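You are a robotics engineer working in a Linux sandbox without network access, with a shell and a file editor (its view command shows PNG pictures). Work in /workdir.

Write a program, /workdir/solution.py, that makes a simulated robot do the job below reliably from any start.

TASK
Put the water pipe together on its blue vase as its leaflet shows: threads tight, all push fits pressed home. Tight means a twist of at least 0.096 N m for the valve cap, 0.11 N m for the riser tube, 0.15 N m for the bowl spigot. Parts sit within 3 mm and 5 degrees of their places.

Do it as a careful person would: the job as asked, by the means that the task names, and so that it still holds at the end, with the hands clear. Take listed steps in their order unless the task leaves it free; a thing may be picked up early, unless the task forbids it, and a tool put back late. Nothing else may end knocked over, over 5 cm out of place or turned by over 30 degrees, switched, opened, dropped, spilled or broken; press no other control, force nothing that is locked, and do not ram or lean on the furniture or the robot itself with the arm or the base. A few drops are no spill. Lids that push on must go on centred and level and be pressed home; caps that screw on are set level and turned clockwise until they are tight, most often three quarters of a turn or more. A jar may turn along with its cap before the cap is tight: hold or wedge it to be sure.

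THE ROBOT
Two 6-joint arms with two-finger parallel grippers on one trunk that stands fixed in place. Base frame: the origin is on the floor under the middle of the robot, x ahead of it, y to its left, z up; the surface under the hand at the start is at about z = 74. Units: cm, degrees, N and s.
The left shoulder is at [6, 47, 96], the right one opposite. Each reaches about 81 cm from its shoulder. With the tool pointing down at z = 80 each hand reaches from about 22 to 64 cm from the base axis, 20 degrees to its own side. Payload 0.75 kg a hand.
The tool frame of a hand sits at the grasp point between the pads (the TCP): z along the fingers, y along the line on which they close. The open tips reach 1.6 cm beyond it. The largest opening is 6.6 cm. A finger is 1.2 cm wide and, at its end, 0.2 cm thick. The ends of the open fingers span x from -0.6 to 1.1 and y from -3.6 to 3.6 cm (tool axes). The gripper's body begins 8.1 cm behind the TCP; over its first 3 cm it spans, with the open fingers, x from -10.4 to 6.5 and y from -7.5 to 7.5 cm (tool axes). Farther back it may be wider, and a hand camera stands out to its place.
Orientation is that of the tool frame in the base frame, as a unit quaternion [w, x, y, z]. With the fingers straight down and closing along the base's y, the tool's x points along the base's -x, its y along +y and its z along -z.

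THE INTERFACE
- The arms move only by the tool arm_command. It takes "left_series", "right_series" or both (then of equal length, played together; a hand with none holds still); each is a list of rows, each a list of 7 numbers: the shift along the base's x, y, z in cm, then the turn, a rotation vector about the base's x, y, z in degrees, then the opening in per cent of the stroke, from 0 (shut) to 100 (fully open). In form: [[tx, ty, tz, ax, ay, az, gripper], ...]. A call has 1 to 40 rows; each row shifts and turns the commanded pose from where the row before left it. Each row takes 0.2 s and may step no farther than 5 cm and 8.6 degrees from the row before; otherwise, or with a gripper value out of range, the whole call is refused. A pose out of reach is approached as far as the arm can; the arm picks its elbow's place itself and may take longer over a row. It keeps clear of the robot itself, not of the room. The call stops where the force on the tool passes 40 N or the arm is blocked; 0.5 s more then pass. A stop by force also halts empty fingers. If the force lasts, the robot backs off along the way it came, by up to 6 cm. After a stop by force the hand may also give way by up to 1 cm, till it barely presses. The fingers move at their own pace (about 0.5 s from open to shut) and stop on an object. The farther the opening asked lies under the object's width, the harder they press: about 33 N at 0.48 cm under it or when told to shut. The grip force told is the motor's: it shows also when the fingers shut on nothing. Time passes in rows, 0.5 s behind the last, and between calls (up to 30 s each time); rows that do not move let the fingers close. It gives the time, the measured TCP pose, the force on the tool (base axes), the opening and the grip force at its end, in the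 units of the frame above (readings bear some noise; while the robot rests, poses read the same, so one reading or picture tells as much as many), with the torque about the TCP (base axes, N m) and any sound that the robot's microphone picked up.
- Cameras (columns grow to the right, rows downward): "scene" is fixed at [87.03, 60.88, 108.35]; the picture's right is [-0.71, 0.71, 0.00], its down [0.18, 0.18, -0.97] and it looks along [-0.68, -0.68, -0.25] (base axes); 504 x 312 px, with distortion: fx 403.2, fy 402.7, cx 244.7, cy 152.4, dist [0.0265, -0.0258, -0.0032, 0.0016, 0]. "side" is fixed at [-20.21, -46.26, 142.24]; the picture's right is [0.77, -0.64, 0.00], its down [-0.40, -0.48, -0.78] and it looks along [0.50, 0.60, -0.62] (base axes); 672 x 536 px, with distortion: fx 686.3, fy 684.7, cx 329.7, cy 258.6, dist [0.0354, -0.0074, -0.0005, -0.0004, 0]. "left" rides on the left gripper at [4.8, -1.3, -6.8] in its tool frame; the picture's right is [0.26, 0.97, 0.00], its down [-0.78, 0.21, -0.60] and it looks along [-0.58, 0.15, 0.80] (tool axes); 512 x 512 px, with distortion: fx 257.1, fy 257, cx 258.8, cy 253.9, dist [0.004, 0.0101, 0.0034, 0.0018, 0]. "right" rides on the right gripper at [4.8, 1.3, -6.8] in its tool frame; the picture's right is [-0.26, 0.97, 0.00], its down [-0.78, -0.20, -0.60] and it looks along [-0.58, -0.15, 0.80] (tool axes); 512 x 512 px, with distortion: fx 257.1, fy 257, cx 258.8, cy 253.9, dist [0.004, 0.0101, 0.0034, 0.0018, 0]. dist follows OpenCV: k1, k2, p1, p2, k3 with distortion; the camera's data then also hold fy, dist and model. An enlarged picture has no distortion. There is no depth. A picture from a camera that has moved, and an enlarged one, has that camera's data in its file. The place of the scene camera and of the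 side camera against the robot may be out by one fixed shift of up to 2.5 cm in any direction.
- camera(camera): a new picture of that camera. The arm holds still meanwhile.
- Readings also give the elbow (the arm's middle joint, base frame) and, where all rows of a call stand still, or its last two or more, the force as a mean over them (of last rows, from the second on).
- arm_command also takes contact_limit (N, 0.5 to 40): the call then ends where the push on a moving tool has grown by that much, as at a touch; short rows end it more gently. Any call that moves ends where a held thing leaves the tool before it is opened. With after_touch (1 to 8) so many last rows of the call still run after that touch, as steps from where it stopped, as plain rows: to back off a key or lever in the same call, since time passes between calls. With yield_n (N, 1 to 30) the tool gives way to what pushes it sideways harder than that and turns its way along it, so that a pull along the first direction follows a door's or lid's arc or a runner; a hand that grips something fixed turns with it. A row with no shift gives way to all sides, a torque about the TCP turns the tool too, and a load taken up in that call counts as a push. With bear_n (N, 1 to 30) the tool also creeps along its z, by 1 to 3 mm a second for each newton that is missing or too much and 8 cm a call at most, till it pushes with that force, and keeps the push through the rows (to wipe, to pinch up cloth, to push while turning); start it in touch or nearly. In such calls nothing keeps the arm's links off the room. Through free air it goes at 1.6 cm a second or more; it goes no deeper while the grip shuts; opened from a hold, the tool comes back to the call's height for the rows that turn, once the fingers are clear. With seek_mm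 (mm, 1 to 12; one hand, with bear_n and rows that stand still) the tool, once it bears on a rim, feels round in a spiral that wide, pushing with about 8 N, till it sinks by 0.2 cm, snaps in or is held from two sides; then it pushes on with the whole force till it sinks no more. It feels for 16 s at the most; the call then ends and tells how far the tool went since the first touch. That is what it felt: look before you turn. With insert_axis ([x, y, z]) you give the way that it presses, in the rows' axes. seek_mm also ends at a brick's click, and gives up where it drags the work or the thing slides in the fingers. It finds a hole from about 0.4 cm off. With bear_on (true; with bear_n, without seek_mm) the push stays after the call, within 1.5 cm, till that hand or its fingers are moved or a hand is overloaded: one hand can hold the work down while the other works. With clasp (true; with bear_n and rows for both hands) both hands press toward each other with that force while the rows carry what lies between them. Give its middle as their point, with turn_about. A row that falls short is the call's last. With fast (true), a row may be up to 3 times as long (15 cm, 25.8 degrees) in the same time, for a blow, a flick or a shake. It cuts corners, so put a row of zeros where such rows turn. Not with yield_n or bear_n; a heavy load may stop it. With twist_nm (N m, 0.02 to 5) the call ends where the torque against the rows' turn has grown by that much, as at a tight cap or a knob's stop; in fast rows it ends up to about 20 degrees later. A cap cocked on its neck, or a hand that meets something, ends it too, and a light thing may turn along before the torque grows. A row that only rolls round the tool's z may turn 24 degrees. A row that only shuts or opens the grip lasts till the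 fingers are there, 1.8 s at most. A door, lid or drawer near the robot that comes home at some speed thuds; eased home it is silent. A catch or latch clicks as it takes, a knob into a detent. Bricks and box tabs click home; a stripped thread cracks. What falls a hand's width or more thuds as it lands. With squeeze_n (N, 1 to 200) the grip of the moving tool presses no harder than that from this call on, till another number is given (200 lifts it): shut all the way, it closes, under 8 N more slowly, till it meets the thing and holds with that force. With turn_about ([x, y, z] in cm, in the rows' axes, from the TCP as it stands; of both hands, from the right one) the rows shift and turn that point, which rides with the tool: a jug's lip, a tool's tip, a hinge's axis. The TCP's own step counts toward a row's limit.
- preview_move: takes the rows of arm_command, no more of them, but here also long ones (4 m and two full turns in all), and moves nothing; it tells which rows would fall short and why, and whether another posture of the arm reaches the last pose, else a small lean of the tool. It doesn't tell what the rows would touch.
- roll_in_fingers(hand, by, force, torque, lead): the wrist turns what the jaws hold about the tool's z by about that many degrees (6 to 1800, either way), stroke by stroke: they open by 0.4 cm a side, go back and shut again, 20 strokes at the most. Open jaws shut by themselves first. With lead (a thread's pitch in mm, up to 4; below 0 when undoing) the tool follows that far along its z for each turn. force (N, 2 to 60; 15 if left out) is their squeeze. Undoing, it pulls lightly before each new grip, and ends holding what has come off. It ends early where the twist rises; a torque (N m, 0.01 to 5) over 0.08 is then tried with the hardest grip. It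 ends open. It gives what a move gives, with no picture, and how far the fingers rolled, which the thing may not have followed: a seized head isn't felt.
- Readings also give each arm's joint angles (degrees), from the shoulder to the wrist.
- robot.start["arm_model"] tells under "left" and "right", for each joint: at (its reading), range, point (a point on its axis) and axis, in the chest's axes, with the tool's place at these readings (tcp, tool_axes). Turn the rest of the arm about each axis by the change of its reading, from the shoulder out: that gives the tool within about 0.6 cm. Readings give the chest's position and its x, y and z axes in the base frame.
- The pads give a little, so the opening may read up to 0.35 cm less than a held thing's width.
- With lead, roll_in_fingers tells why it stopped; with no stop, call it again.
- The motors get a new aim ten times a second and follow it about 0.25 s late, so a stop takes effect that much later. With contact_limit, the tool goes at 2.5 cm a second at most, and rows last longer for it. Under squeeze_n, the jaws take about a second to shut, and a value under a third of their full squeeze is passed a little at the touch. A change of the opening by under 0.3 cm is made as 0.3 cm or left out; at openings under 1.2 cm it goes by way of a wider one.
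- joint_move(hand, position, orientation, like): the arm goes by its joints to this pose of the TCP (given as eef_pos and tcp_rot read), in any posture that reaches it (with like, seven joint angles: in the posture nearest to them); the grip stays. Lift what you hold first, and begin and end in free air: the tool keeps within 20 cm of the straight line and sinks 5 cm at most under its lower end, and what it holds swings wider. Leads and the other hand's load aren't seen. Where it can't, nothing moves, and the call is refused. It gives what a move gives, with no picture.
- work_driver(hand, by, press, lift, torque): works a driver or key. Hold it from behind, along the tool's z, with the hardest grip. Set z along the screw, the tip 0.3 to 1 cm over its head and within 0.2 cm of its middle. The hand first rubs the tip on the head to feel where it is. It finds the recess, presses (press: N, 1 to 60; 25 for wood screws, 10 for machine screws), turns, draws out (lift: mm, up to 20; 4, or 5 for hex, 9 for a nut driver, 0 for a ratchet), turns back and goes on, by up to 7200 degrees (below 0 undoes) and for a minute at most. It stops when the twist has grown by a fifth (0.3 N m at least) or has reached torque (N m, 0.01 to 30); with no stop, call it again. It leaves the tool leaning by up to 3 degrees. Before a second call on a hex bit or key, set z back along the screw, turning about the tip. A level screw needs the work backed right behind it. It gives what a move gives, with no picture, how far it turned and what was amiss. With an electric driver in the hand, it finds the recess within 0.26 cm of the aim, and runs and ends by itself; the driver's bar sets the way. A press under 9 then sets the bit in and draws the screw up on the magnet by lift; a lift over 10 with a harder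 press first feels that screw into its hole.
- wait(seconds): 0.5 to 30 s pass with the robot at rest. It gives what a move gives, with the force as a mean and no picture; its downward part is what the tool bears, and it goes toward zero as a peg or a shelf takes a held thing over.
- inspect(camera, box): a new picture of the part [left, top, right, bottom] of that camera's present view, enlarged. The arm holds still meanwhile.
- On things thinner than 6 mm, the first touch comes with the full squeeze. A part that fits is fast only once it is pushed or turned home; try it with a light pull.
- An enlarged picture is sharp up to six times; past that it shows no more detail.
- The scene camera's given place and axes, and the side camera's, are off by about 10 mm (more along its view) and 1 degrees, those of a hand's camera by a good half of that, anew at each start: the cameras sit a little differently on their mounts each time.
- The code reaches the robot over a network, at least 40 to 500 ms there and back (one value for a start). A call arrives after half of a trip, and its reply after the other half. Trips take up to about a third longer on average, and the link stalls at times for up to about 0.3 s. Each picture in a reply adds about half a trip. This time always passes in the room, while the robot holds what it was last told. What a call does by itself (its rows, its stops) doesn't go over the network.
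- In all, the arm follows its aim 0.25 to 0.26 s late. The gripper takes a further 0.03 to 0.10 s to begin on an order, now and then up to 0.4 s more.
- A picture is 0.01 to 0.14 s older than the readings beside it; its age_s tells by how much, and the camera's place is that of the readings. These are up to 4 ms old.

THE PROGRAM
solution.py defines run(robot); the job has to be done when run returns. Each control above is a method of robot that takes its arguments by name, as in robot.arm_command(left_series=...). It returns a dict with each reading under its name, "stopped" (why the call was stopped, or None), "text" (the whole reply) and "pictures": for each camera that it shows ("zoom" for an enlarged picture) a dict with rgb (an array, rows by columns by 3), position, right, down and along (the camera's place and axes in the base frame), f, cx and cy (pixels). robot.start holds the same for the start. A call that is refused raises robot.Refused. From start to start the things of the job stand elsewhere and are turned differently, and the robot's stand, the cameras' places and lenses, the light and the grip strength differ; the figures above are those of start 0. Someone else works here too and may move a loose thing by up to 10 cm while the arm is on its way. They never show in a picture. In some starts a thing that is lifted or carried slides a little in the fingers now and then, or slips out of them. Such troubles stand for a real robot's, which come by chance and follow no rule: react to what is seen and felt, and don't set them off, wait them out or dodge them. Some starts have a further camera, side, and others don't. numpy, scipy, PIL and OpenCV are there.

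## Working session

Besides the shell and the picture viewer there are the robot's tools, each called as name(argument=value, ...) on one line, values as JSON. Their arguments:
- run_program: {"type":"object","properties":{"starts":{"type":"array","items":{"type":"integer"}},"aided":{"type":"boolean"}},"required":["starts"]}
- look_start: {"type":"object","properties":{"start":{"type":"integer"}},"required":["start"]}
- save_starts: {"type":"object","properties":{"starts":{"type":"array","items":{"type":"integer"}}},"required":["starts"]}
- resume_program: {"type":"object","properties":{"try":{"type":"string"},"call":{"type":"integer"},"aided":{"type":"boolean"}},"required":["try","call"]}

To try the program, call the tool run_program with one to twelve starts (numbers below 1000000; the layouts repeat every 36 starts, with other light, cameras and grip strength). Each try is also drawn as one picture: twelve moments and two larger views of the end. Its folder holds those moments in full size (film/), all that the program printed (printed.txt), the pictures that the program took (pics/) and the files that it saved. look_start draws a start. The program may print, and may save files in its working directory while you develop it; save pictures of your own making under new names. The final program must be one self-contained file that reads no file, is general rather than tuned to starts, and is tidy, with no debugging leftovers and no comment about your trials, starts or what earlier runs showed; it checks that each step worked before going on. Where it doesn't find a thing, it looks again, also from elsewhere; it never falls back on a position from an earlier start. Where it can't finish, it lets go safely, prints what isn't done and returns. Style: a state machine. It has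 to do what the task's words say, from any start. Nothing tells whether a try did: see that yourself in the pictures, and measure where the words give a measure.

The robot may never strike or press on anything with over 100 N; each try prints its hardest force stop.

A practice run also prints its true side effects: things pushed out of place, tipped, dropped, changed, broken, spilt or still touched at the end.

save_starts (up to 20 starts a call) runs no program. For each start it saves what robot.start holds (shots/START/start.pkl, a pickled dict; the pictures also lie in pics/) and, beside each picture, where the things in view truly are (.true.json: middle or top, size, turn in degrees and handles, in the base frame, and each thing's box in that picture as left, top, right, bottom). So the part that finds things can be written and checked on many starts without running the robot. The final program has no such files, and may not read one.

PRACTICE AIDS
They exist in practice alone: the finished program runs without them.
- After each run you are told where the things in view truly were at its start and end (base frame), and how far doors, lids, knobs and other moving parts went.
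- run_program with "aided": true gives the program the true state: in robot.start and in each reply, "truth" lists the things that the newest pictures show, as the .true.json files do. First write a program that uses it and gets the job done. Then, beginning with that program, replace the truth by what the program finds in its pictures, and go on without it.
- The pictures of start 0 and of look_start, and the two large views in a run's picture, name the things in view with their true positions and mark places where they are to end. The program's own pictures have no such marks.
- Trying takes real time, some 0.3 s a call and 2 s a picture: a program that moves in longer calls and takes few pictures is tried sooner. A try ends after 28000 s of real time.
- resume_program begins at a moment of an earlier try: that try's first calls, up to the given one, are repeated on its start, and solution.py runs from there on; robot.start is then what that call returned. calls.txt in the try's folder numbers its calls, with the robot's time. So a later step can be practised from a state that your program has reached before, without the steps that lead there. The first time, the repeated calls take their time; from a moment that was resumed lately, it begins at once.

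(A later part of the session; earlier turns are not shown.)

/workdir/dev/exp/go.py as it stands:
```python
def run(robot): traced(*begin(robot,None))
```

```bash
cd /workdir/dev; cat src/c_parts.py; cat src/i_look.py
```

```text
# ---------------------------------------------------------------- the kit (cm; z runs up each part as it is fitted)

S = SOFT
PORT = 4.11
TIP = 1.6
PINCH = np.array([0.3, 0.0, 1.2])
TABLE = 74.0
SHAPES = {
    "vase": Shape(Lathe([(0, 0), (5.05, 0), (5.89, 0.85, S), (6.02, 2.7, S), (5.35, 5.0, S), (3.74, 6.98, S),
                         (2.635, 8.61), (2.635, 10.5), (2.195, 10.5), (2.15, 10.2, S), (2.15, 8.0, S), (0, 8.0)],
                        marks=[(6.02, 1.98), (6.05, 2.62)])),
    "white seal": Shape(Lathe([(1.7, 0), (2.05, 0), (2.125, 0.2, S), (2.125, 1.6), (2.65, 1.6), (2.65, 2.5),
                               (1.8, 2.5), (1.7, 2.2, S)])),
    "hub": Shape(Lathe([(0, 0), (0.5, 0), (0.598, 0.2, S), (0.598, 6.68), (1.5, 6.68), (1.69, 7.08, S), (1.69, 8.5),
                        (2.44, 8.5), (2.595, 8.66), (2.595, 10.6), (0.39, 10.6), (0.39, 11.35, S), (0.3, 11.45),
                        (0, 11.45)]),
                 block((-5.37, 5.37), (-1.2, 1.2), (9.02, 10.59), 0.12),
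                 Lathe([(0, 10.6), (0.89, 10.6), (0.89, 11.92), (0.7, 11.92), (0.7, 10.7, S), (0, 10.7)], (-PORT, 0)),
                 Lathe([(0, 10.6), (1.15, 10.6), (1.15, 12.11), (0.9, 12.11), (0.9, 10.7, S), (0, 10.7)], (PORT, 0))),
    "ball": Shape(Lathe([(0.6 * math.sin(a), 0.6 - 0.6 * math.cos(a), S) for a in np.linspace(0, math.pi, 13)])),
    "black seal": Shape(Lathe([(0.5, 0), (0.75, 0), (0.812, 0.2, S), (0.812, 1.0), (1.148, 1.0), (1.148, 1.8),
                               (0.612, 1.8), (0.5, 1.5, S)])),
    "valve cap": Shape(Lathe([(0, 1.3), (0.86, 1.3, S), (0.86, 0.15, S), (0.96, 0), (1.29, 0), (1.29, 1.8),
                              (1.095, 2.0), (0, 2.0)])),
    "hose spigot": Shape(Lathe([(0, 0), (0.39, 0), (0.49, 0.23, S), (0.49, 1.3), (0.8, 1.3), (0.94, 1.44), (0.94, 2.36),
                                (0.8, 2.5), (0.66, 2.5), (0.66, 3.81, S), (0.48, 4.1), (0, 4.1)],
                               marks=[(0.685, z) for z in (2.89, 3.09, 3.39, 3.59)])),
    "riser": Shape(Lathe([(0, 0.9), (0.4, 0.9, S), (0.4, 0.2, S), (0.5, 0), (1.396, 0), (1.396, 1.5), (0.496, 1.5),
                          (0.496, 7.39, S), (0.39, 7.51), (0.39, 8.25, S), (0.28, 8.4), (0, 8.4)])),
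    "collar": Shape(Lathe([(0.53, 0), (1.783, 0), (1.783, 0.31, S), (1.095, 2.6), (0.53, 2.6)])),
    "bead": Shape(Lathe([(0.54, 0.2, S), (0.63, 0), (1.08, 0), (1.76, 0.7, S), (1.91, 1.5, S), (1.76, 2.3, S),
                         (1.08, 3.0), (0.63, 3.0), (0.54, 2.8, S)])),
    "dish": Shape(Lathe([(0.54, 0), (4.98, 0), (5.99, 1.59), (5.72, 1.59), (4.79, 0.26), (0.54, 0.26)])),
    "bowl spigot": Shape(Lathe([(0, 0.9), (0.4, 0.9, S), (0.4, 0.2, S), (0.5, 0), (1.348, 0), (1.348, 1.3), (0.79, 1.3),
                                (0.79, 2.6, S), (0.694, 2.8), (0, 2.8)], marks=[(0.393, 2.81)])),
    "orange seal": Shape(Lathe([(0.815, 0), (1.597, 0), (1.597, 0.79), (1.177, 0.79), (1.177, 1.68, S), (1.08, 2.0),
                                (0.815, 2.0)])),
    "head": Shape(Lathe([(0, 0), (1.787, 0), (1.787, 1.77, S), (1.688, 2.4), (2.687, 3.8), (2.687, 5.2), (2.228, 5.2),
                         (2.228, 3.7), (0, 3.7)])),
    "lid": Shape(Lathe([(0, 0), (2.05, 0), (2.05, 0.65), (2.8, 0.65), (2.8, 0.95), (1.73, 1.58, S), (0.4, 1.62),
                        (0.4, 2.09), (0.57, 2.09), (0.885, 2.39), (0.885, 2.98), (0.6, 3.29), (0, 3.29)])),
    "rack": Shape(block((-2.48, 2.48), (-8.5, 8.5), (0, 0.7)), block((2.48, 5.65), (-2.4, 2.4), (0, 0.7)),
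                  block((5.65, 10.47), (-2.41, 2.41), (0, 8.75)), peg(1.76, (8.65, 8.75), (8.06, 0)),
                  peg(0.7, (0.7, 2.2)), peg(0.3, (0.7, 1.88), (0, 6.27)), peg(0.3, (0.7, 1.88), (0, -6.27))),
    "block": Shape(block((-2.0, 2.0), (-2.0, 2.0), (0, 2.0)), peg(0.55, (1.9, 2.0))),
    "leaflet": Shape(Hull([(x, y, z) for x, z in ((-7.7, 0), (-7.2, 0), (7.6, 26.5), (8.1, 26.5)) for y in (-21, 21)])),
}

FIXTURES = ("rack", "block", "leaflet")
WEIGHTS = {"vase": 5.0, "hub": 2.0, "dish": 1.0, "head": 0.8}
BALANCE = {"hub": 9.2 * EZ}

# Ranges of hue, saturation and brightness against the table, and the things that show them.
PAINTS = {
    "blue": ((190, 225), (0.25, 1.0), (0.2, 3.0), ["vase"]),
    "wood": ((24, 34), (0.3, 0.75), (0.3, 3.0), ["rack", "block"]),
    "clay": ((10, 19), (0.45, 0.85), (0.25, 3.0), ["head"]),
    "green": ((120, 165), (0.2, 1.0), (0.2, 3.0), ["bead"]),
    "orange": ((17, 25), (0.58, 1.0), (0.25, 3.0), ["orange seal"]),
    "red": ((-8, 10), (0.5, 1.0), (0.3, 3.0), ["ball"]),
    "brass": ((33, 55), (0.3, 1.0), (0.25, 3.0), ["collar", "bowl spigot", "valve cap"]),
    "white": ((-60, 300), (0.0, 0.22), (0.45, 4.0), ["white seal"]),
    "paper": ((-60, 300), (0.0, 0.25), (1.1, 9.0), []),
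    "steel": ((-60, 300), (0.0, 0.14), (0.0, 4.0), ["dish", "hub", "lid", "riser", "hose spigot"]),
    "black": ((-60, 300), (0.0, 0.25), (0.0, 0.5), ["black seal"]),
}
PAINT = {name: paint for paint, (*_, names) in PAINTS.items() for name in names}


def painted(colour, paint):
    low, high = np.array(PAINTS[paint][:3]).T
    return ((colour >= low) & (colour <= high)).all(-1)


@functools.lru_cache(None)
def rests(name):
    """The ways in which a thing can rest on the table, as poses with its middle above the origin."""
    shape = SHAPES[name]
    points = shape.surface(0.1 if shape.radius < 5 else 0.25)[0]
    leans = [np.eye(3)]
    if name == "hub":
        leans += [rot(EY * 90) @ rot(EZ * spin) for spin in (90, 73, 107)] + [rot(EY * 180)]
        leans += [rot(EY * 138) @ rot(EZ * 90)]
    elif name not in FIXTURES + ("ball", "vase"):
        corners = np.vstack([shape.solids[0].profile, shape.solids[0].profile * [-1, 1]])
        hull, weight = ConvexHull(corners), np.array([0, points[:, 2].mean()])
        for (a, b), (nr, nz, _) in zip(corners[hull.simplices], hull.equations):
            if nr > -1e-6 and nz > -0.99 and norm(b - a) > 0.6 and -0.3 < unit(b - a) @ (weight - a) < norm(b - a) + 0.3:
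                leans.append(swing([nr, 0, nz], -EZ))
    return [Pose(R, [*-(R @ shape.middle)[:2], TABLE - (points @ R[2]).min()]) for R in leans]


@functools.lru_cache(40)
def fingers(width):
    """The fingers at this opening, in the tool's frame: their wedge-shaped ends, and their roots."""
    tip = [(x, y, TIP) for x in (-0.16, 0.82) for y in (0, 0.155)]
    waist = [(-1.85, 0.46, -3.07), (-1.95, 2.22, -3.07), (1.74, 0.51, -3.07), (1.74, 2.24, -3.07)]
    root = [(x, y, z) for x, z in [(-1.9, -2.9), (1.75, -2.9), (2.4, -3.9), (2.7, -4.7), (-2.7, -5.3), (2.1, -7.3),
                                   (-2.1, -7.3)] for y in (0.25 - 0.07 * z, 2.5 if z < -3 else 2.2)]
    return [Shape(*(Hull([(x, side * (width / 2 + y), z) for x, y, z in corners], crease=179) for side in (1, -1)))
            for corners in (tip + waist, root)]


RAIL = block((-2.4, 2.4), (-7.5, 7.5), (-9.7, -7.3))
HAND = Shape(RAIL, block((-3.2, 2.6), (-3, 3), (-22, -9.7)), block((-10.4, -3.2), (-2.2, 2.2), (-14.2, -10)),
             block((2.4, 6.5), (-2.3, 2.3), (-8.8, -6.3)))


# ---------------------------------------------------------------- getting about and looking round

COLOURED = ("blue", "clay", "green", "orange", "wood", "brass", "red")
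GREY = ("white", "black", "steel")
WORK_MIDDLE = np.array([40.0, 0.0, TABLE])
BOXES = ([128, 0, 384, 256], [0, 0, 256, 256], [256, 0, 512, 256])
POINTERS = ("hub", "black seal", "valve cap")


def verdict(checks):
    """True if any of these checks saw its thing, else False if any missed it in plain view, else None."""
    return max((bool(check) for check in checks if check is not None), default=None)


class Crew:
    """The two arms, which keep out of each other's way and lend each other their eyes."""

    def __init__(self, robot):
        self.world = World(robot)
        self.arms, self.things, self.chart = self.world.arms, self.world.things, self.world.chart
        self.floor, self.todo, self.reserved = TABLE + 15, list(STEPS), []

    @property
    def newest(self):
        """The part that is being fitted; those fitted before it move only with the vase."""
        return self.things[self.todo[0].name] if self.todo else None

    def seat(self, step):
        """The pose in which a part is home; once the hub is in, it is turned as the hub is."""
        pose, hub = self.things[step.onto].pose @ step.seat, self.things["hub"]
        return spun_like(pose, hub.pose) if hub.base.name == "vase" else pose

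    def space(self, arm, *unless, headroom=0.0):
        return Space(self.world, arm, max(self.floor, TABLE + headroom), self.reserved, unless)

    def travel(self, arm, goal):
        """Takes an arm to a posture round all that is known to be in the way."""
        for attempt, margin in enumerate((2.0, 1.95, 1.8, 1.2, 0.7)):
            route = self.space(arm).route(goal, margin)
            if route is not None:
                arm.move(route, 3.0 if arm.held else 4.0)
                if abs(arm.tool.q - goal).max() < 6:
                    return
            elif attempt == 0 and goal is not PARK and not arm.other.busy:
                self.park(arm.other)
        raise Trouble(f"the {arm.hand} arm found no clear way")

    def park(self, arm):
        arm.claims = arm.other.claims = []
        self.travel(arm, PARK)

    def approach(self, arm, pose, *later):
        """Takes the tool to a pose, with the other arm clear of that and of the poses that are to follow."""
        near = arm.tool.solve(later[-1].R, later[-1].p)[0]
        postures = np.array([arm.tool.solve(each.R, each.p, near)[0] for each in (pose, *later)])
        space, arm.other.claims = self.space(arm), []
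        if not arm.other.busy and space.apart(postures, space.balls()).min() < 2.5:
            self.park(arm.other)
        arm.failures.append(later[-1])
        self.travel(arm, postures[0])
        arm.failures.pop()
        arm.claims = list(postures)

    def go_see(self, arm, *view):
        """Takes an arm to the best viewpoint, if there is one, high enough to clear parts that may have strayed."""
        q = self.space(arm, headroom=4.0).viewpoint(*view)
        if q is not None:
            self.travel(arm, q)
        return q is not None

    def calibrate(self, arm):
        """Learns where the hand's camera sits, from pictures of the fingers at two openings."""
        for opening in (3.0, Arm.STROKE):
            arm.set_fingers(opening)
            shot = Shot(self.world, arm, [120, 120, 400, 400])
            fit = shot.match(arm.tool, fingers(round(arm.width, 2))[0])
            if fit.score > 0.3:
                shot.absorb(arm.tool, fit)

    def hope(self, wanted, near):
        """Rates the chart's squares as places of missing things: near a point, or among the other parts."""
        leads = [thing.middle for thing in self.world.known() if thing.name not in FIXTURES and thing.trust > SURE]
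        middle = np.mean([*leads, WORK_MIDDLE], 0) if near is None else near
        hope = np.exp(-norm((self.chart.spots - middle)[..., :2] / ([28, 40] if near is None else 14), axis=-1) ** (
            2 if near is None else 1))
        hope *= np.clip(self.chart.away(self.chart.clutter()) / 8, 0.05, 1)
        if self.things["leaflet"].known:
            behind = self.things["leaflet"].pose.inv @ self.chart.spots
            hope *= (behind[..., 0] < -8) | (abs(behind[..., 1]) > 21)
        for thing in map(self.things.get, wanted):
            if 0 < thing.trust <= SURE:
                hope += 6 * (norm((self.chart.spots - thing.middle)[..., :2], axis=-1) < 6)
        return hope

    def search(self, wanted, views, near=None):
        """Looks over the table, from one place after another, until the wanted things are found."""
        self.chart.searched[:] = 0
        sights = [EZ]
        for count in range(views):
            if all(self.things[name].trust > SURE for name in wanted):
                break
            promise = ndimage.gaussian_filter(self.hope(wanted, near) * 0.4 ** self.chart.searched, 7, mode="constant")
            spot = self.chart.spots[np.unravel_index(promise.argmax(), promise.shape)]
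            self.chart.searched += norm(self.chart.spots - spot, axis=-1) < 9
            arm = min(self.arms, key=lambda arm: norm(spot - arm.model.shoulder))
            ring = spot + np.array([4 * level(azimuth) + EZ for azimuth in range(0, 360, 45)])
            if norm((arm.other.tool.pose.p - spot)[:2]) < 32:
                self.park(arm.other)
            arm.spread()
            arm.other.claims = []
            if self.go_see(arm, ring, (30, 34, 40), (50, 62, 74, 86), lambda sight, distance: (
                    -3 * sight[:, 2] - distance / 10 - (sight @ np.transpose(sights)).max(1) ** 9)):
                sights.append(unit(spot - arm.tool.camera.pose.p))
                self.sweep(arm, len(wanted) == 1 or count > 7)

    def sweep(self, arm, fallen):
        self.world.relax()
        shots = [Shot(self.world, arm, box) for box in BOXES]
        for shot in shots:
            self.world.review(shot)
            self.world.scan(shot, COLOURED, fallen)
        if self.floor > TABLE:
            self.world.seek_leaflet(arm)
        for shot in shots:
            self.world.scan(shot, GREY, fallen)
        for shot in shots:
            self.chart.add(shot)

    def pipe(self):
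        """The vase and the parts that are fast on it, those that show most clearly first."""
        parts = [thing for thing in self.world.known() if thing.base.name == "vase" and thing is not self.newest]
        return sorted(parts, key=lambda part: (PAINT[part.name] == "steel", -part.shape.radius))

    def look(self, arm, thing, margin=1.0):
        """Checks a thing in a close picture."""
        return self.world.check(Shot.of(self.world, arm, thing, margin), thing, thing if thing is self.newest else thing.base)

    def look_at_pipe(self, arm, point=None, radius=None):
        """Checks the pipe and then the newest part, in a picture of one place or of it all; gives both verdicts."""
        vase = self.things["vase"]
        if point is None:
            top = self.seat(self.todo[0]) @ self.newest.pivot
            point, radius = (vase.middle + top) / 2, max(norm(vase.middle - top) / 2 + 3, 8)
        shot = Shot(self.world, arm, arm.box_round(point, radius))
        fits = {part.name: self.world.check(shot, part, None if part.name in ("hose spigot", "riser", "dish") else vase, 0.45)
                for part in self.pipe() if part.name == self.todo[0].onto or part.name != "ball" and shot.shows(part.middle)}
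        seen = verdict(fits.values()) if verdict(map(fits.get, POINTERS)) is not False else False
        return seen, self.world.check(shot, self.newest, self.newest)

    def make_sure(self, arm, thing, insist=True):
        """Checks that a thing is where it is believed to be, if need be through the other hand's camera."""
        seen = self.look(arm, thing)
        if insist and seen and seen.score < 0.6 and not thing.parent:
            self.world.reconsider(arm, thing, seen)
        if not seen and (insist or seen is False):
            if not arm.other.busy:
                self.watch(arm.other, thing, arm.tool)
            if not self.look(arm.other, thing):
                lost = thing if thing is self.newest else thing.base
                lost.trust = SURE if lost.parent or lost.name == "vase" else 0.0
                raise Trouble(f"the {thing.name} was not seen where it should be")

    def find_again(self, thing):
        """Looks for a thing near its place in a hand or on the pipe, and then over the table."""
        placed = thing.parent or thing.name == "vase"
        if not ((placed or thing.middle[2] > TABLE + 7) and self.find_near(thing)):
            thing.trust *= not placed
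            self.search([thing.name], 10, thing.middle if thing.sightings else None)
            if not thing.known or thing.name == "vase" and not self.find_near(thing):
                thing.trust, thing.sightings = min(thing.trust, SURE), thing.sightings * bool(placed)
                raise Trouble(f"the {thing.name} was not found")
        thing.trust = max(thing.trust, SURE + 0.01)
        self.world.settle(self.things["vase"])
        for arm in self.arms:
            if arm.held and arm.held.parent is not arm.tool:
                arm.held = None

    def find_near(self, thing):
        """Looks from one side after another, ever more widely, round the place where a thing is believed to be."""
        arm = min((arm for arm in self.arms if not arm.held), key=lambda arm: norm(thing.middle - arm.model.shoulder))
        pointers, sights = [part for part in self.pipe() if part.name in POINTERS and part.base is thing], []
        for share in (1, 3, 7) if thing.name == "vase" else (1, 2, 3):
            thing.jostle(0.7 if thing is arm.other.held else share)
            sights.append(self.watch(arm, thing, arm.tool, thing.middle + 8 * bool(pointers) * EZ, sights))
            if thing is arm.other.held:
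                pairs = itertools.product(*((range(0, 360, 12), [0]) if thing.shape.round else [range(-84, 85, 12)] * 2))
                found = self.find_turn(arm, thing, [thing], PINCH, [rot(EY * a) @ rot(thing.local.axis * b) for a, b in pairs])
            else:
                fit = self.look(arm, thing, 1 + share)
                found = fit and fit.score > 0.45 and fit.weakest() > 0.15 and (not pointers or self.find_turn(
                    arm, thing, pointers, thing.middle + 9 * EZ, [rot(EZ * turn) for turn in range(0, 360, 10)]))
            if found:
                return True
        return False

    def find_turn(self, arm, thing, parts, point, rotations):
        """Tries these rotations of a thing, about a point of what bears it, against a picture of its parts."""
        start, middle = thing.local, thing.pose @ thing.local.inv @ point
        shot = Shot(self.world, arm, arm.box_round(middle, 1.3 * thing.shape.radius + 1))
        inward, blockers = shot.camera.pose.inv, shot.blockers(*(part.shape for part in parts), SHAPES["hose spigot"])

        def agreement(R, closely=False):
            thing.local = start.turned(R, point)
            return sum(shot.match(part, part.shape).score if closely else
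                       search(shot.view, part.shape, inward @ part.pose, 0.7, blockers)[0][0] for part in parts)

        thing.jostle(0.7)
        likely = [np.eye(3)] + sorted(rotations, key=agreement, reverse=True)[:5]
        agreement(max(likely, key=functools.partial(agreement, closely=True)))
        found = any([self.world.check(shot, part, least=0.47) for part in parts])
        if not found:
            thing.local = start
        return found

    def face_leaflet(self):
        """Looks at the leaflet from far enough off to see both of its ends."""
        leaflet = self.things["leaflet"]
        spot = leaflet.middle if leaflet.known else WORK_MIDDLE + [30, 0, 12]
        arm = min(self.arms, key=lambda arm: norm(spot - arm.model.shoulder))
        self.park(arm.other)
        if self.go_see(arm, spot[None] - 2 * EX, (42, 48, 54), (15, 25, 35), lambda sight, distance: (
                5 * sight[:, 0] + distance / 10)):
            leaflet.trust /= 2
            self.world.seek_leaflet(arm)

    def watch(self, arm, thing, reference, point=None, shunned=()):
        """Takes an arm to where its camera tells most about how a thing lies against another; gives its line of sight."""
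        point, radius = thing.middle if point is None else point, min(thing.shape.radius, 2.0)
        doubt = self.world.doubt_between(thing, reference, point)[:3, :3] + 0.02 ** 2 * np.eye(3)

        def worth(sight, distance):
            along = sight[:, :, None] * sight[:, None]
            gain = (along / 0.012 ** 2 + (np.eye(3) - along) / 0.0015 ** 2) / distance[:, None, None] ** 2
            left = np.trace(np.linalg.inv(np.linalg.inv(doubt) + gain), axis1=1, axis2=2)
            return -np.log(left) - distance / 12 - sum(4 * np.exp(6 * (sight @ old - 1)) for old in shunned)

        ring = point + np.array([radius * level(azimuth) + z * EZ for azimuth in range(0, 360, 45) for z in (-0.7, 0.7)])
        arm.spread()
        arm.claims = []
        views = ((26, 32), (30, 45)) if thing.name == "vase" else ((15, 19, 24, 31), (12, 24, 38))
        self.go_see(arm, ring, *views, worth)
        return unit(point - arm.tool.camera.pose.p)
```

```bash
cd /workdir/dev; cat sv.py; cat rg; cat sm; cat ov
```

```text
Run 036: processes peak at 1.1 GB -> sandbox memory limits parallel starts
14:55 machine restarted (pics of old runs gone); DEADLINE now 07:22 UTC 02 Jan
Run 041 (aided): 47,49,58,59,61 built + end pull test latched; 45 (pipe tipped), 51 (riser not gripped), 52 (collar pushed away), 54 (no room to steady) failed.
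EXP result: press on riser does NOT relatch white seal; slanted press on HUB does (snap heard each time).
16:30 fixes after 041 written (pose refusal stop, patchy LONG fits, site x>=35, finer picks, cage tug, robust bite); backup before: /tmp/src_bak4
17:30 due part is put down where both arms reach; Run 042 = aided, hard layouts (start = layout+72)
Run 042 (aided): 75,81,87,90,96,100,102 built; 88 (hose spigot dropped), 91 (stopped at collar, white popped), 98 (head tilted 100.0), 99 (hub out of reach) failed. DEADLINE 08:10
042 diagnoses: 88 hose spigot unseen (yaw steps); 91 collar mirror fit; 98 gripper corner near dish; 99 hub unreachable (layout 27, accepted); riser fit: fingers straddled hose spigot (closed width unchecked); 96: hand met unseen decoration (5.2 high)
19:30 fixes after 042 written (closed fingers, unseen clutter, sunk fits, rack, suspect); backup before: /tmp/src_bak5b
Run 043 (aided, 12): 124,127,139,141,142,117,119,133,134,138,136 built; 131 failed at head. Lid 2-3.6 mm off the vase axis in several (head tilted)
"""sv.py run: survey result against the truth"""
from tv import *
for d in sorted(glob.glob(f'/workdir/runs/{sys.argv[1]}_start*')):
    s=int(d.split('start')[1]); f=glob.glob(d+'/ck_*arrange.pkl')
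    if not f: print(s,'no survey'); continue
    j=job_of(f[0][14:]); Tt={NAME[k]:v for k,v in truth(s%36).items() if k in NAME}
    off=np.median([j.things[n].middle-t['centre'] for n,t in Tt.items()],0); o=[]
    for n,th in j.things.items():
        e=norm(th.middle-off-Tt[n]['centre']) if n in Tt else 0; a=abs(angle(th.pose.axis,EZ)-Tt[n]['tilt']) if n in Tt and n!='ball' else 0
        if e>.5 or a>8 or th.trust<=SURE: o.append(f"{n} e{e:.1f} a{a:.0f} trust {th.trust:.2f}")
    b=j.things['rack'].pose.inv
    print(s,T.n,'leaf',(b@j.things['leaflet'].pose.p)[:2].round(1),round(heading(j.things['leaflet'].pose.R[:,0])),'block',(b@j.things['block'].pose.p)[:2].round(1),o)
#!/bin/bash
# rg run from to: log lines of a call range
W=${W:-160} /workdir/dev/lg "$1" | awk -v a=$2 -v b=$3 '$1+0>=a && $1+0<=b'
#!/bin/bash
# sm run [pattern]: event summary
W=${W:-160} /workdir/dev/lg "$1" "${2:-.}" | grep "PRINT\|CONFIRM\|ERRAND\|HOLD\|IDLE\|STROKE [0-9].[0-9][0-9]\|TINT\|heard\|STOP\|Error\|File\|STATE \(fini\|give\|make\|offer\|set_\)" | sed -e 's/\[[^]]*\] F /F/' -e 's/ w [0-9. ]*{/ {/'
#!/bin/bash
# ov run: last state and troubles of each start
for d in /workdir/runs/$1_start*; do echo "== ${d##*start}: $(grep STATE $d/log.txt | tail -1)"; grep "PRINT\|Error" $d/log.txt | sed -e 's/PRINT //; s/ (the readings are from after the stop)//; s/The \(.*\) took a twist of/\1/' | cut -c1-${W:-130}; done
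```

```bash
cd /workdir/dev; ./ov 043 | cut -c1-220; python3 sv.py 043 | cut -c1-220 | head -60
```

```text
== 117: 1224 STATE finish  2380s cpu 497 308M
492 valve cap 0.21 N m.
787 riser 0.22 N m.
906 In 'take': the left hand met something on its way.
911 In 'take': the left arm found no clear way.
1090 bowl spigot 0.26 N m.
1226 The water pipe is put together.
== 119: 1295 STATE finish  2505s cpu 529 279M
518 valve cap 0.19 N m.
533 In 'take': the hose spigot slipped out of the left hand.
878 riser 0.23 N m.
1156 bowl spigot 0.28 N m.
1297 The water pipe is put together.
== 124: 1285 STATE finish  2962s cpu 461 277M
134 In 'take': the lid slipped out of the right hand.
536 valve cap 0.19 N m.
819 riser 0.24 N m.
1119 bowl spigot 0.26 N m.
1287 The water pipe is put together.
== 127: 1250 STATE finish  2720s cpu 588 306M
530 valve cap 0.21 N m.
828 riser 0.29 N m.
1111 bowl spigot 0.49 N m.
1252 The water pipe is put together.
== 131: 1660 STATE finish head 3368s cpu 663 297M
150 In 'set_down': the right arm was stopped: stopped in row 6 (right hand): the force on the tool passed its limit at 40 N; the c
563 valve cap 0.24 N m.
880 riser 0.21 N m.
1176 bowl spigot 0.42 N m.
1363 In 'confirm': the head was not seen to sit in its place.
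1413 In 'confirm': the head was not seen to sit in its place.
1461 In 'confirm': the head was not seen to sit in its place.
1505 In 'confirm': the head was not seen to sit in its place.
1535 In 'confirm': the head was not seen to sit in its place.
1565 In 'confirm': the head was not seen to sit in its place.
1596 In 'confirm': the head was not seen to sit in its place.
1627 In 'confirm': the head was not seen to sit in its place.
1660 In 'confirm': the head was not seen to sit in its place.
1662 Not done: head, lid
== 133: 1285 STATE finish  2826s cpu 533 283M
485 valve cap 0.29 N m.
502 In 'take': the hose spigot slipped out of the left hand.
809 riser 0.21 N m.
903 In 'fit': the dish slipped out of the right hand.
920 In 'take': the dish was not seen where it should be.
1134 bowl spigot 0.31 N m.
1287 The water pipe is put together.
== 134: 1270 STATE finish  2959s cpu 461 282M
536 valve cap 0.21 N m.
832 riser 0.23 N m.
1115 bowl spigot 0.39 N m.
1272 The water pipe is put together.
== 136: 1298 STATE finish  2744s cpu 567 298M
247 In 'take': the black seal was not seen where it should be.
254 In 'set_down': the black seal was not seen where it should be.
267 In 'set_down': the black seal was not seen where it should be.
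447 In 'fit': the valve cap did not go in.
566 valve cap 0.37 N m.
858 riser 0.33 N m.
1151 bowl spigot 0.36 N m.
1300 The water pipe is put together.
== 138: 1366 STATE finish  2798s cpu 509 284M
294 In 'take': the right arm was stopped: stopped in row 30 (right hand): the force on the tool passed its limit at 43 N; the comm
492 In 'fit': the valve cap did not go in.
619 valve cap 0.31 N m.
941 riser 0.24 N m.
1216 bowl spigot 0.49 N m.
1369 The water pipe is put together.
== 139: 1286 STATE finish  2986s cpu 554 284M
114 In 'take': the orange seal is not where it was.
120 In 'take': the vase was not seen where it should be.
522 valve cap 0.32 N m.
860 riser 0.19 N m.
1135 bowl spigot 0.28 N m.
1288 The water pipe is put together.
== 141: 1644 STATE finish  3133s cpu 695 296M
301 In 'take': the white seal was not seen where it should be.
371 In 'take': the hub slipped out of the left hand.
768 In 'screw': the right arm was stopped: stopped in row 5 (right hand): the arm was blocked; the commanded pose is now the measu
804 valve cap 0.38 N m.
1133 riser 0.44 N m.
1464 bowl spigot 0.36 N m.
1496 In 'take': the orange seal slipped out of the right hand.
1646 The water pipe is put together.
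== 142: 1255 STATE finish  2478s cpu 507 285M
369 In 'take': the valve cap slipped out of the right hand.
513 valve cap 0.21 N m.
821 riser 0.31 N m.
954 In 'take': the bowl spigot slipped out of the right hand.
1121 bowl spigot 0.28 N m.
1258 The water pipe is put together.
117 110 leaf [26.9 -9.9] 2 block [-13.6 -14.6] []
119 110 leaf [ 31.2 -14.9] -4 block [-13.5 -14.6] ['riser e0.5 a1 trust 0.66', 'collar e0.5 a0 trust 0.44']
124 108 leaf [ 31.7 -18.6] 0 block [-13.6 -14.5] []
127 96 leaf [ 32.5 -18.9] -4 block [-13.6 -14.5] ['vase e1.0 a0 trust 0.80', 'white seal e1.5 a0 trust 0.56', 'hub e1.3 a1 trust 0.51', 'ball e0.7 a0 trust 1.11', 'black seal e0.6 a0 trust 0.94', 'valve cap e0.7 a0 trust
131 160 leaf [ 30.9 -21.1] -2 block [-13.5 -14.5] ['vase e2.2 a0 trust 1.66', 'white seal e0.6 a0 trust 1.10', 'hub e1.5 a0 trust 0.56', 'ball e1.1 a0 trust 1.45', 'black seal e0.8 a0 trust 1.57', 'valve cap e1.2 a0 trus
133 108 leaf [ 32.6 -15.7] -2 block [-13.6 -14.6] ['vase e0.5 a0 trust 1.38', 'white seal e0.5 a0 trust 0.61', 'hub e1.2 a0 trust 0.70', 'ball e0.7 a0 trust 1.54', 'black seal e0.6 a0 trust 0.54', 'valve cap e1.1 a0 trus
134 135 leaf [ 32.1 -24.2] -2 block [-13.5 -14.4] ['white seal e0.9 a0 trust 2.00', 'hub e1.5 a1 trust 1.08', 'ball e1.1 a0 trust 1.56', 'black seal e0.5 a0 trust 1.95', 'valve cap e1.2 a0 trust 1.56', 'hose spigot e0.8 
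136 63 leaf [ 31.3 -20.9] -4 block [-13.4 -14.5] ['black seal e0.6 a0 trust 0.53', 'head e0.6 a0 trust 0.48']
138 173 leaf [ 30.4 -21.5] 2 block [-13.5 -14.5] ['vase e0.6 a0 trust 2.33', 'white seal e1.7 a0 trust 1.69', 'hub e1.5 a1 trust 0.72', 'ball e0.9 a0 trust 1.58', 'black seal e1.3 a0 trust 1.56', 'valve cap e1.2 a0 trust
139 111 leaf [ 28.9 -23.7] -6 block [-13.5 -14.5] ['orange seal e1.0 a180 trust 0.69']
141 217 leaf [ 32.7 -25.4] -2 block [-13.6 -14.5] ['riser e0.4 a3 trust 0.18']
142 89 leaf [ 31.  -22.1] -2 block [-13.5 -14.6] ['vase e0.6 a3 trust 0.61', 'white seal e0.9 a0 trust 1.53', 'hub e0.9 a1 trust 0.31', 'black seal e0.8 a0 trust 0.50', 'hose spigot e0.6 a1 trust 0.59', 'riser e0.7 a0 tr
```

```bash
cd /workdir/dev; grep -n "STATE" ../runs/043_start117/log.txt | tail -14; W=200 ./rg 043_start117 1165 1190; ls ../runs/043_start117 | head -30; cat from.sh mk.sh
```

```text
1456:1154 STATE fit head 2248s cpu 474 308M
1493:1180 STATE choose head 2296s cpu 485 308M
1494:1180 STATE fasten head 2296s cpu 485 308M
1495:1180 STATE press head 2296s cpu 485 308M
1508:1191 STATE confirm head 2316s cpu 486 308M
1516:1193 STATE choose lid 2316s cpu 488 308M
1518:1193 STATE take lid 2316s cpu 489 308M
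1529:1203 STATE carry lid 2342s cpu 490 308M
1531:1203 STATE fit lid 2342s cpu 490 308M
1561:1222 STATE choose lid 2380s cpu 496 308M
1562:1222 STATE fasten lid 2380s cpu 496 308M
1563:1222 STATE confirm lid 2380s cpu 496 308M
1569:1224 STATE choose  2380s cpu 497 308M
1570:1224 STATE finish  2380s cpu 497 308M
1165 r 4 [45.48 -19.33 104.43] F [8.8 4.9 1.7] w 5.28 33.2 miss [0.1 -0.4 -1.2]
1166 pipe ora76 dis85 [45.97 -18.78] 124 [45.2 -18.5 83.0] 125.0 t0
1166 r head ok 0.67 1.0 0 [45.92 -18.87 101.47] t0.6 loc [1.24 0.01 5.66] TRUE [45.3 -18.6 101.4] t0
1167 pipe bow?53 ora59 dis74 [45.96 -18.77] 124 [45.2 -18.5 83.0] 125.0 t0
1167 l head ok 0.77 0.91 2 [45.92 -18.85 101.46] t0.5 loc [1.22 0.01 5.67] TRUE [45.2 -18.6 101.4] t0
1168 r 4 [45.39 -19.18 103.99] F [7.6 5.2 1.5] w 5.28 33.5 miss [-0.5 1.2 -3.5]
1169 r 5 [45.3 -19.31 104.37] F [-0.5 -1. -4.7] w 5.28 33.1 miss [-1.3 0.1 0.3]
1170 r 5 [45.45 -19.32 104.56] F [-6.3 -3.6 -4.9] w 5.28 33.5 miss [-0. -0.2 2.3]
1171 r 5 [45.51 -19.25 104.22] F [5.1 3.9 1.5] w 5.28 33.4 miss [1. 0.6 -1.1]
1172 r 5 [45.33 -19.42 104.44] F [7.8 5.3 0.4] w 5.28 33.3 miss [-0.6 -0.8 0.8]
1173 r 5 [45.38 -19.33 104.52] F [-7.7 -4.5 -5.2] w 5.28 32.6 miss [-0.4 -0.1 1.8]
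1174 r 6 [45.45 -19.23 103.78] F [0.7 0.7 2.6] w 5.28 33.4 miss [0.2 0.7 2.3]
1175 pipe bow?53 ora70 dis73 [45.96 -18.77] 124 [45.2 -18.5 83.0] 125.0 t0
1175 l head ok 0.79 0.86 1 [45.91 -18.74 100.79] t0.6 loc [1.3 0. 5.67] TRUE [45.2 -18.5 100.7] t0
1176 r 4 [45.6 -19.15 103.45] F [3.6 2.6 8.9] w 5.28 33.1 miss [1.4 1.3 4.6]
1177 pipe bow?54 ora72 dis72 [45.99 -18.73] 124 [45.2 -18.5 83.0] 125.0 t0
1177 l head ok 0.71 0.86 1 [45.99 -18.67 100.48] t1.3 loc [1.49 0.04 5.63] TRUE [45.3 -18.4 100.4] t1
1178 r 1 [45.55 -19.2 103.29] F [1. 0.6 2.5] w 6.37 0.0 
1179 r 9 [44.83 -19.76 107.26] F [-0.7 0.4 -4.1] w 6.37 0.0 miss [-0.3 -1.1 0.6]
1180 pipe bow?53 ora71 dis73 [45.96 -18.78] 124 [45.2 -18.5 83.0] 125.0 t0
1180 l head ok 0.7 1.0 1 [45.95 -18.75 100.48] t1.1 loc [0.03 -0.01 1.4] TRUE [45.3 -18.5 100.4] t1
1180 STATE choose head 2296s cpu 485 308M
1180 STATE fasten head 2296s cpu 485 308M
1180 STATE press head 2296s cpu 485 308M
1181 r 16 [45.26 -19.48 106.94] F [-7. -4.4 -4.5] w 4.77 0.1 
1182 pipe dis82 [45.95 -18.77] 124 [45.2 -18.5 83.0] 125.0 t0
1182 r head ok 0.72 1.0 0 [45.95 -18.75 100.48] t1.0 loc [0.02 0. 1.39] TRUE [45.3 -18.5 100.4] t1
1183 r 6 [45.67 -19.13 105.24] F [1.2 2.2 2.9] w 4.77 0.0 miss [0.6 0.4 2.]
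1184 r 6 [45.6 -19.14 105.09] F [6.3 4.7 3.] w 4.77 0.0 miss [-0.1 0. 0.6]
1185 r 3 [45.61 -19.12 104.6] F [6.7 5.3 3.6] w 4.77 0.0 miss [0.2 0.3 0.7]
1186 r 5 [45.58 -19.16 104.55] F [-0.1 -0.9 5.4] w 4.77 0.1 
1187 r 4 [45.58 -19.17 104.49] F [1. 1.6 12.5] w 4.77 0.4 
1188 r 4 [45.46 -19.25 104.35] F [-1.6 -0.5 14.2] w 4.77 0.1 
1189 r 4 [45.45 -19.25 103.98] F [3. 1.8 20.7] w 4.77 0.2 {'heard': 'snap'}
1190 r 8 [45.46 -19.21 103.98] F [2.9 2. 4.1] w 4.77 0.6 
calls.txt
ck_0000_survey.pkl
ck_0110_arrange.pkl
ck_0110_choose.pkl
ck_0110_make_site.pkl
ck_0110_take.pkl
ck_0119_carry.pkl
ck_0119_set_down.pkl
ck_0126_choose.pkl
ck_0126_make_site.pkl
ck_0126_take.pkl
ck_0135_carry.pkl
ck_0135_set_down.pkl
ck_0143_choose.pkl
ck_0143_make_site.pkl
ck_0143_take.pkl
ck_0153_carry.pkl
ck_0153_fit.pkl
ck_0173_choose.pkl
ck_0173_fasten.pkl
ck_0173_press.pkl
ck_0186_confirm.pkl
ck_0188_choose.pkl
ck_0188_take.pkl
ck_0197_carry.pkl
ck_0197_offer.pkl
ck_0200_take.pkl
ck_0210_carry.pkl
ck_0210_fit.pkl
ck_0237_choose.pkl
#!/bin/bash
# from.sh [run/ck_file [state]]: traced job from a checkpoint (or from the start)
cd /workdir/dev
if [ -z "$1" ]; then A=None; else A="'$1'"; fi
if [ -z "$2" ]; then echo "def run(robot): traced(*begin(robot,$A))" > exp/go.py
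else echo "def run(robot): j,_=begin(robot,$A); traced(j,j.$2)" > exp/go.py; fi; ./mk.sh go
#!/bin/bash
# mk.sh [exp]: build solution.py from src (+ tracing and an experiment)
cd /workdir/dev
if [ -z "$1" ]; then cat src/*.py > ../solution.py; else cat src/*.py exp/trace.py exp/$1.py > ../solution.py; fi
python3 -m py_compile ../solution.py && wc -l ../solution.py
```

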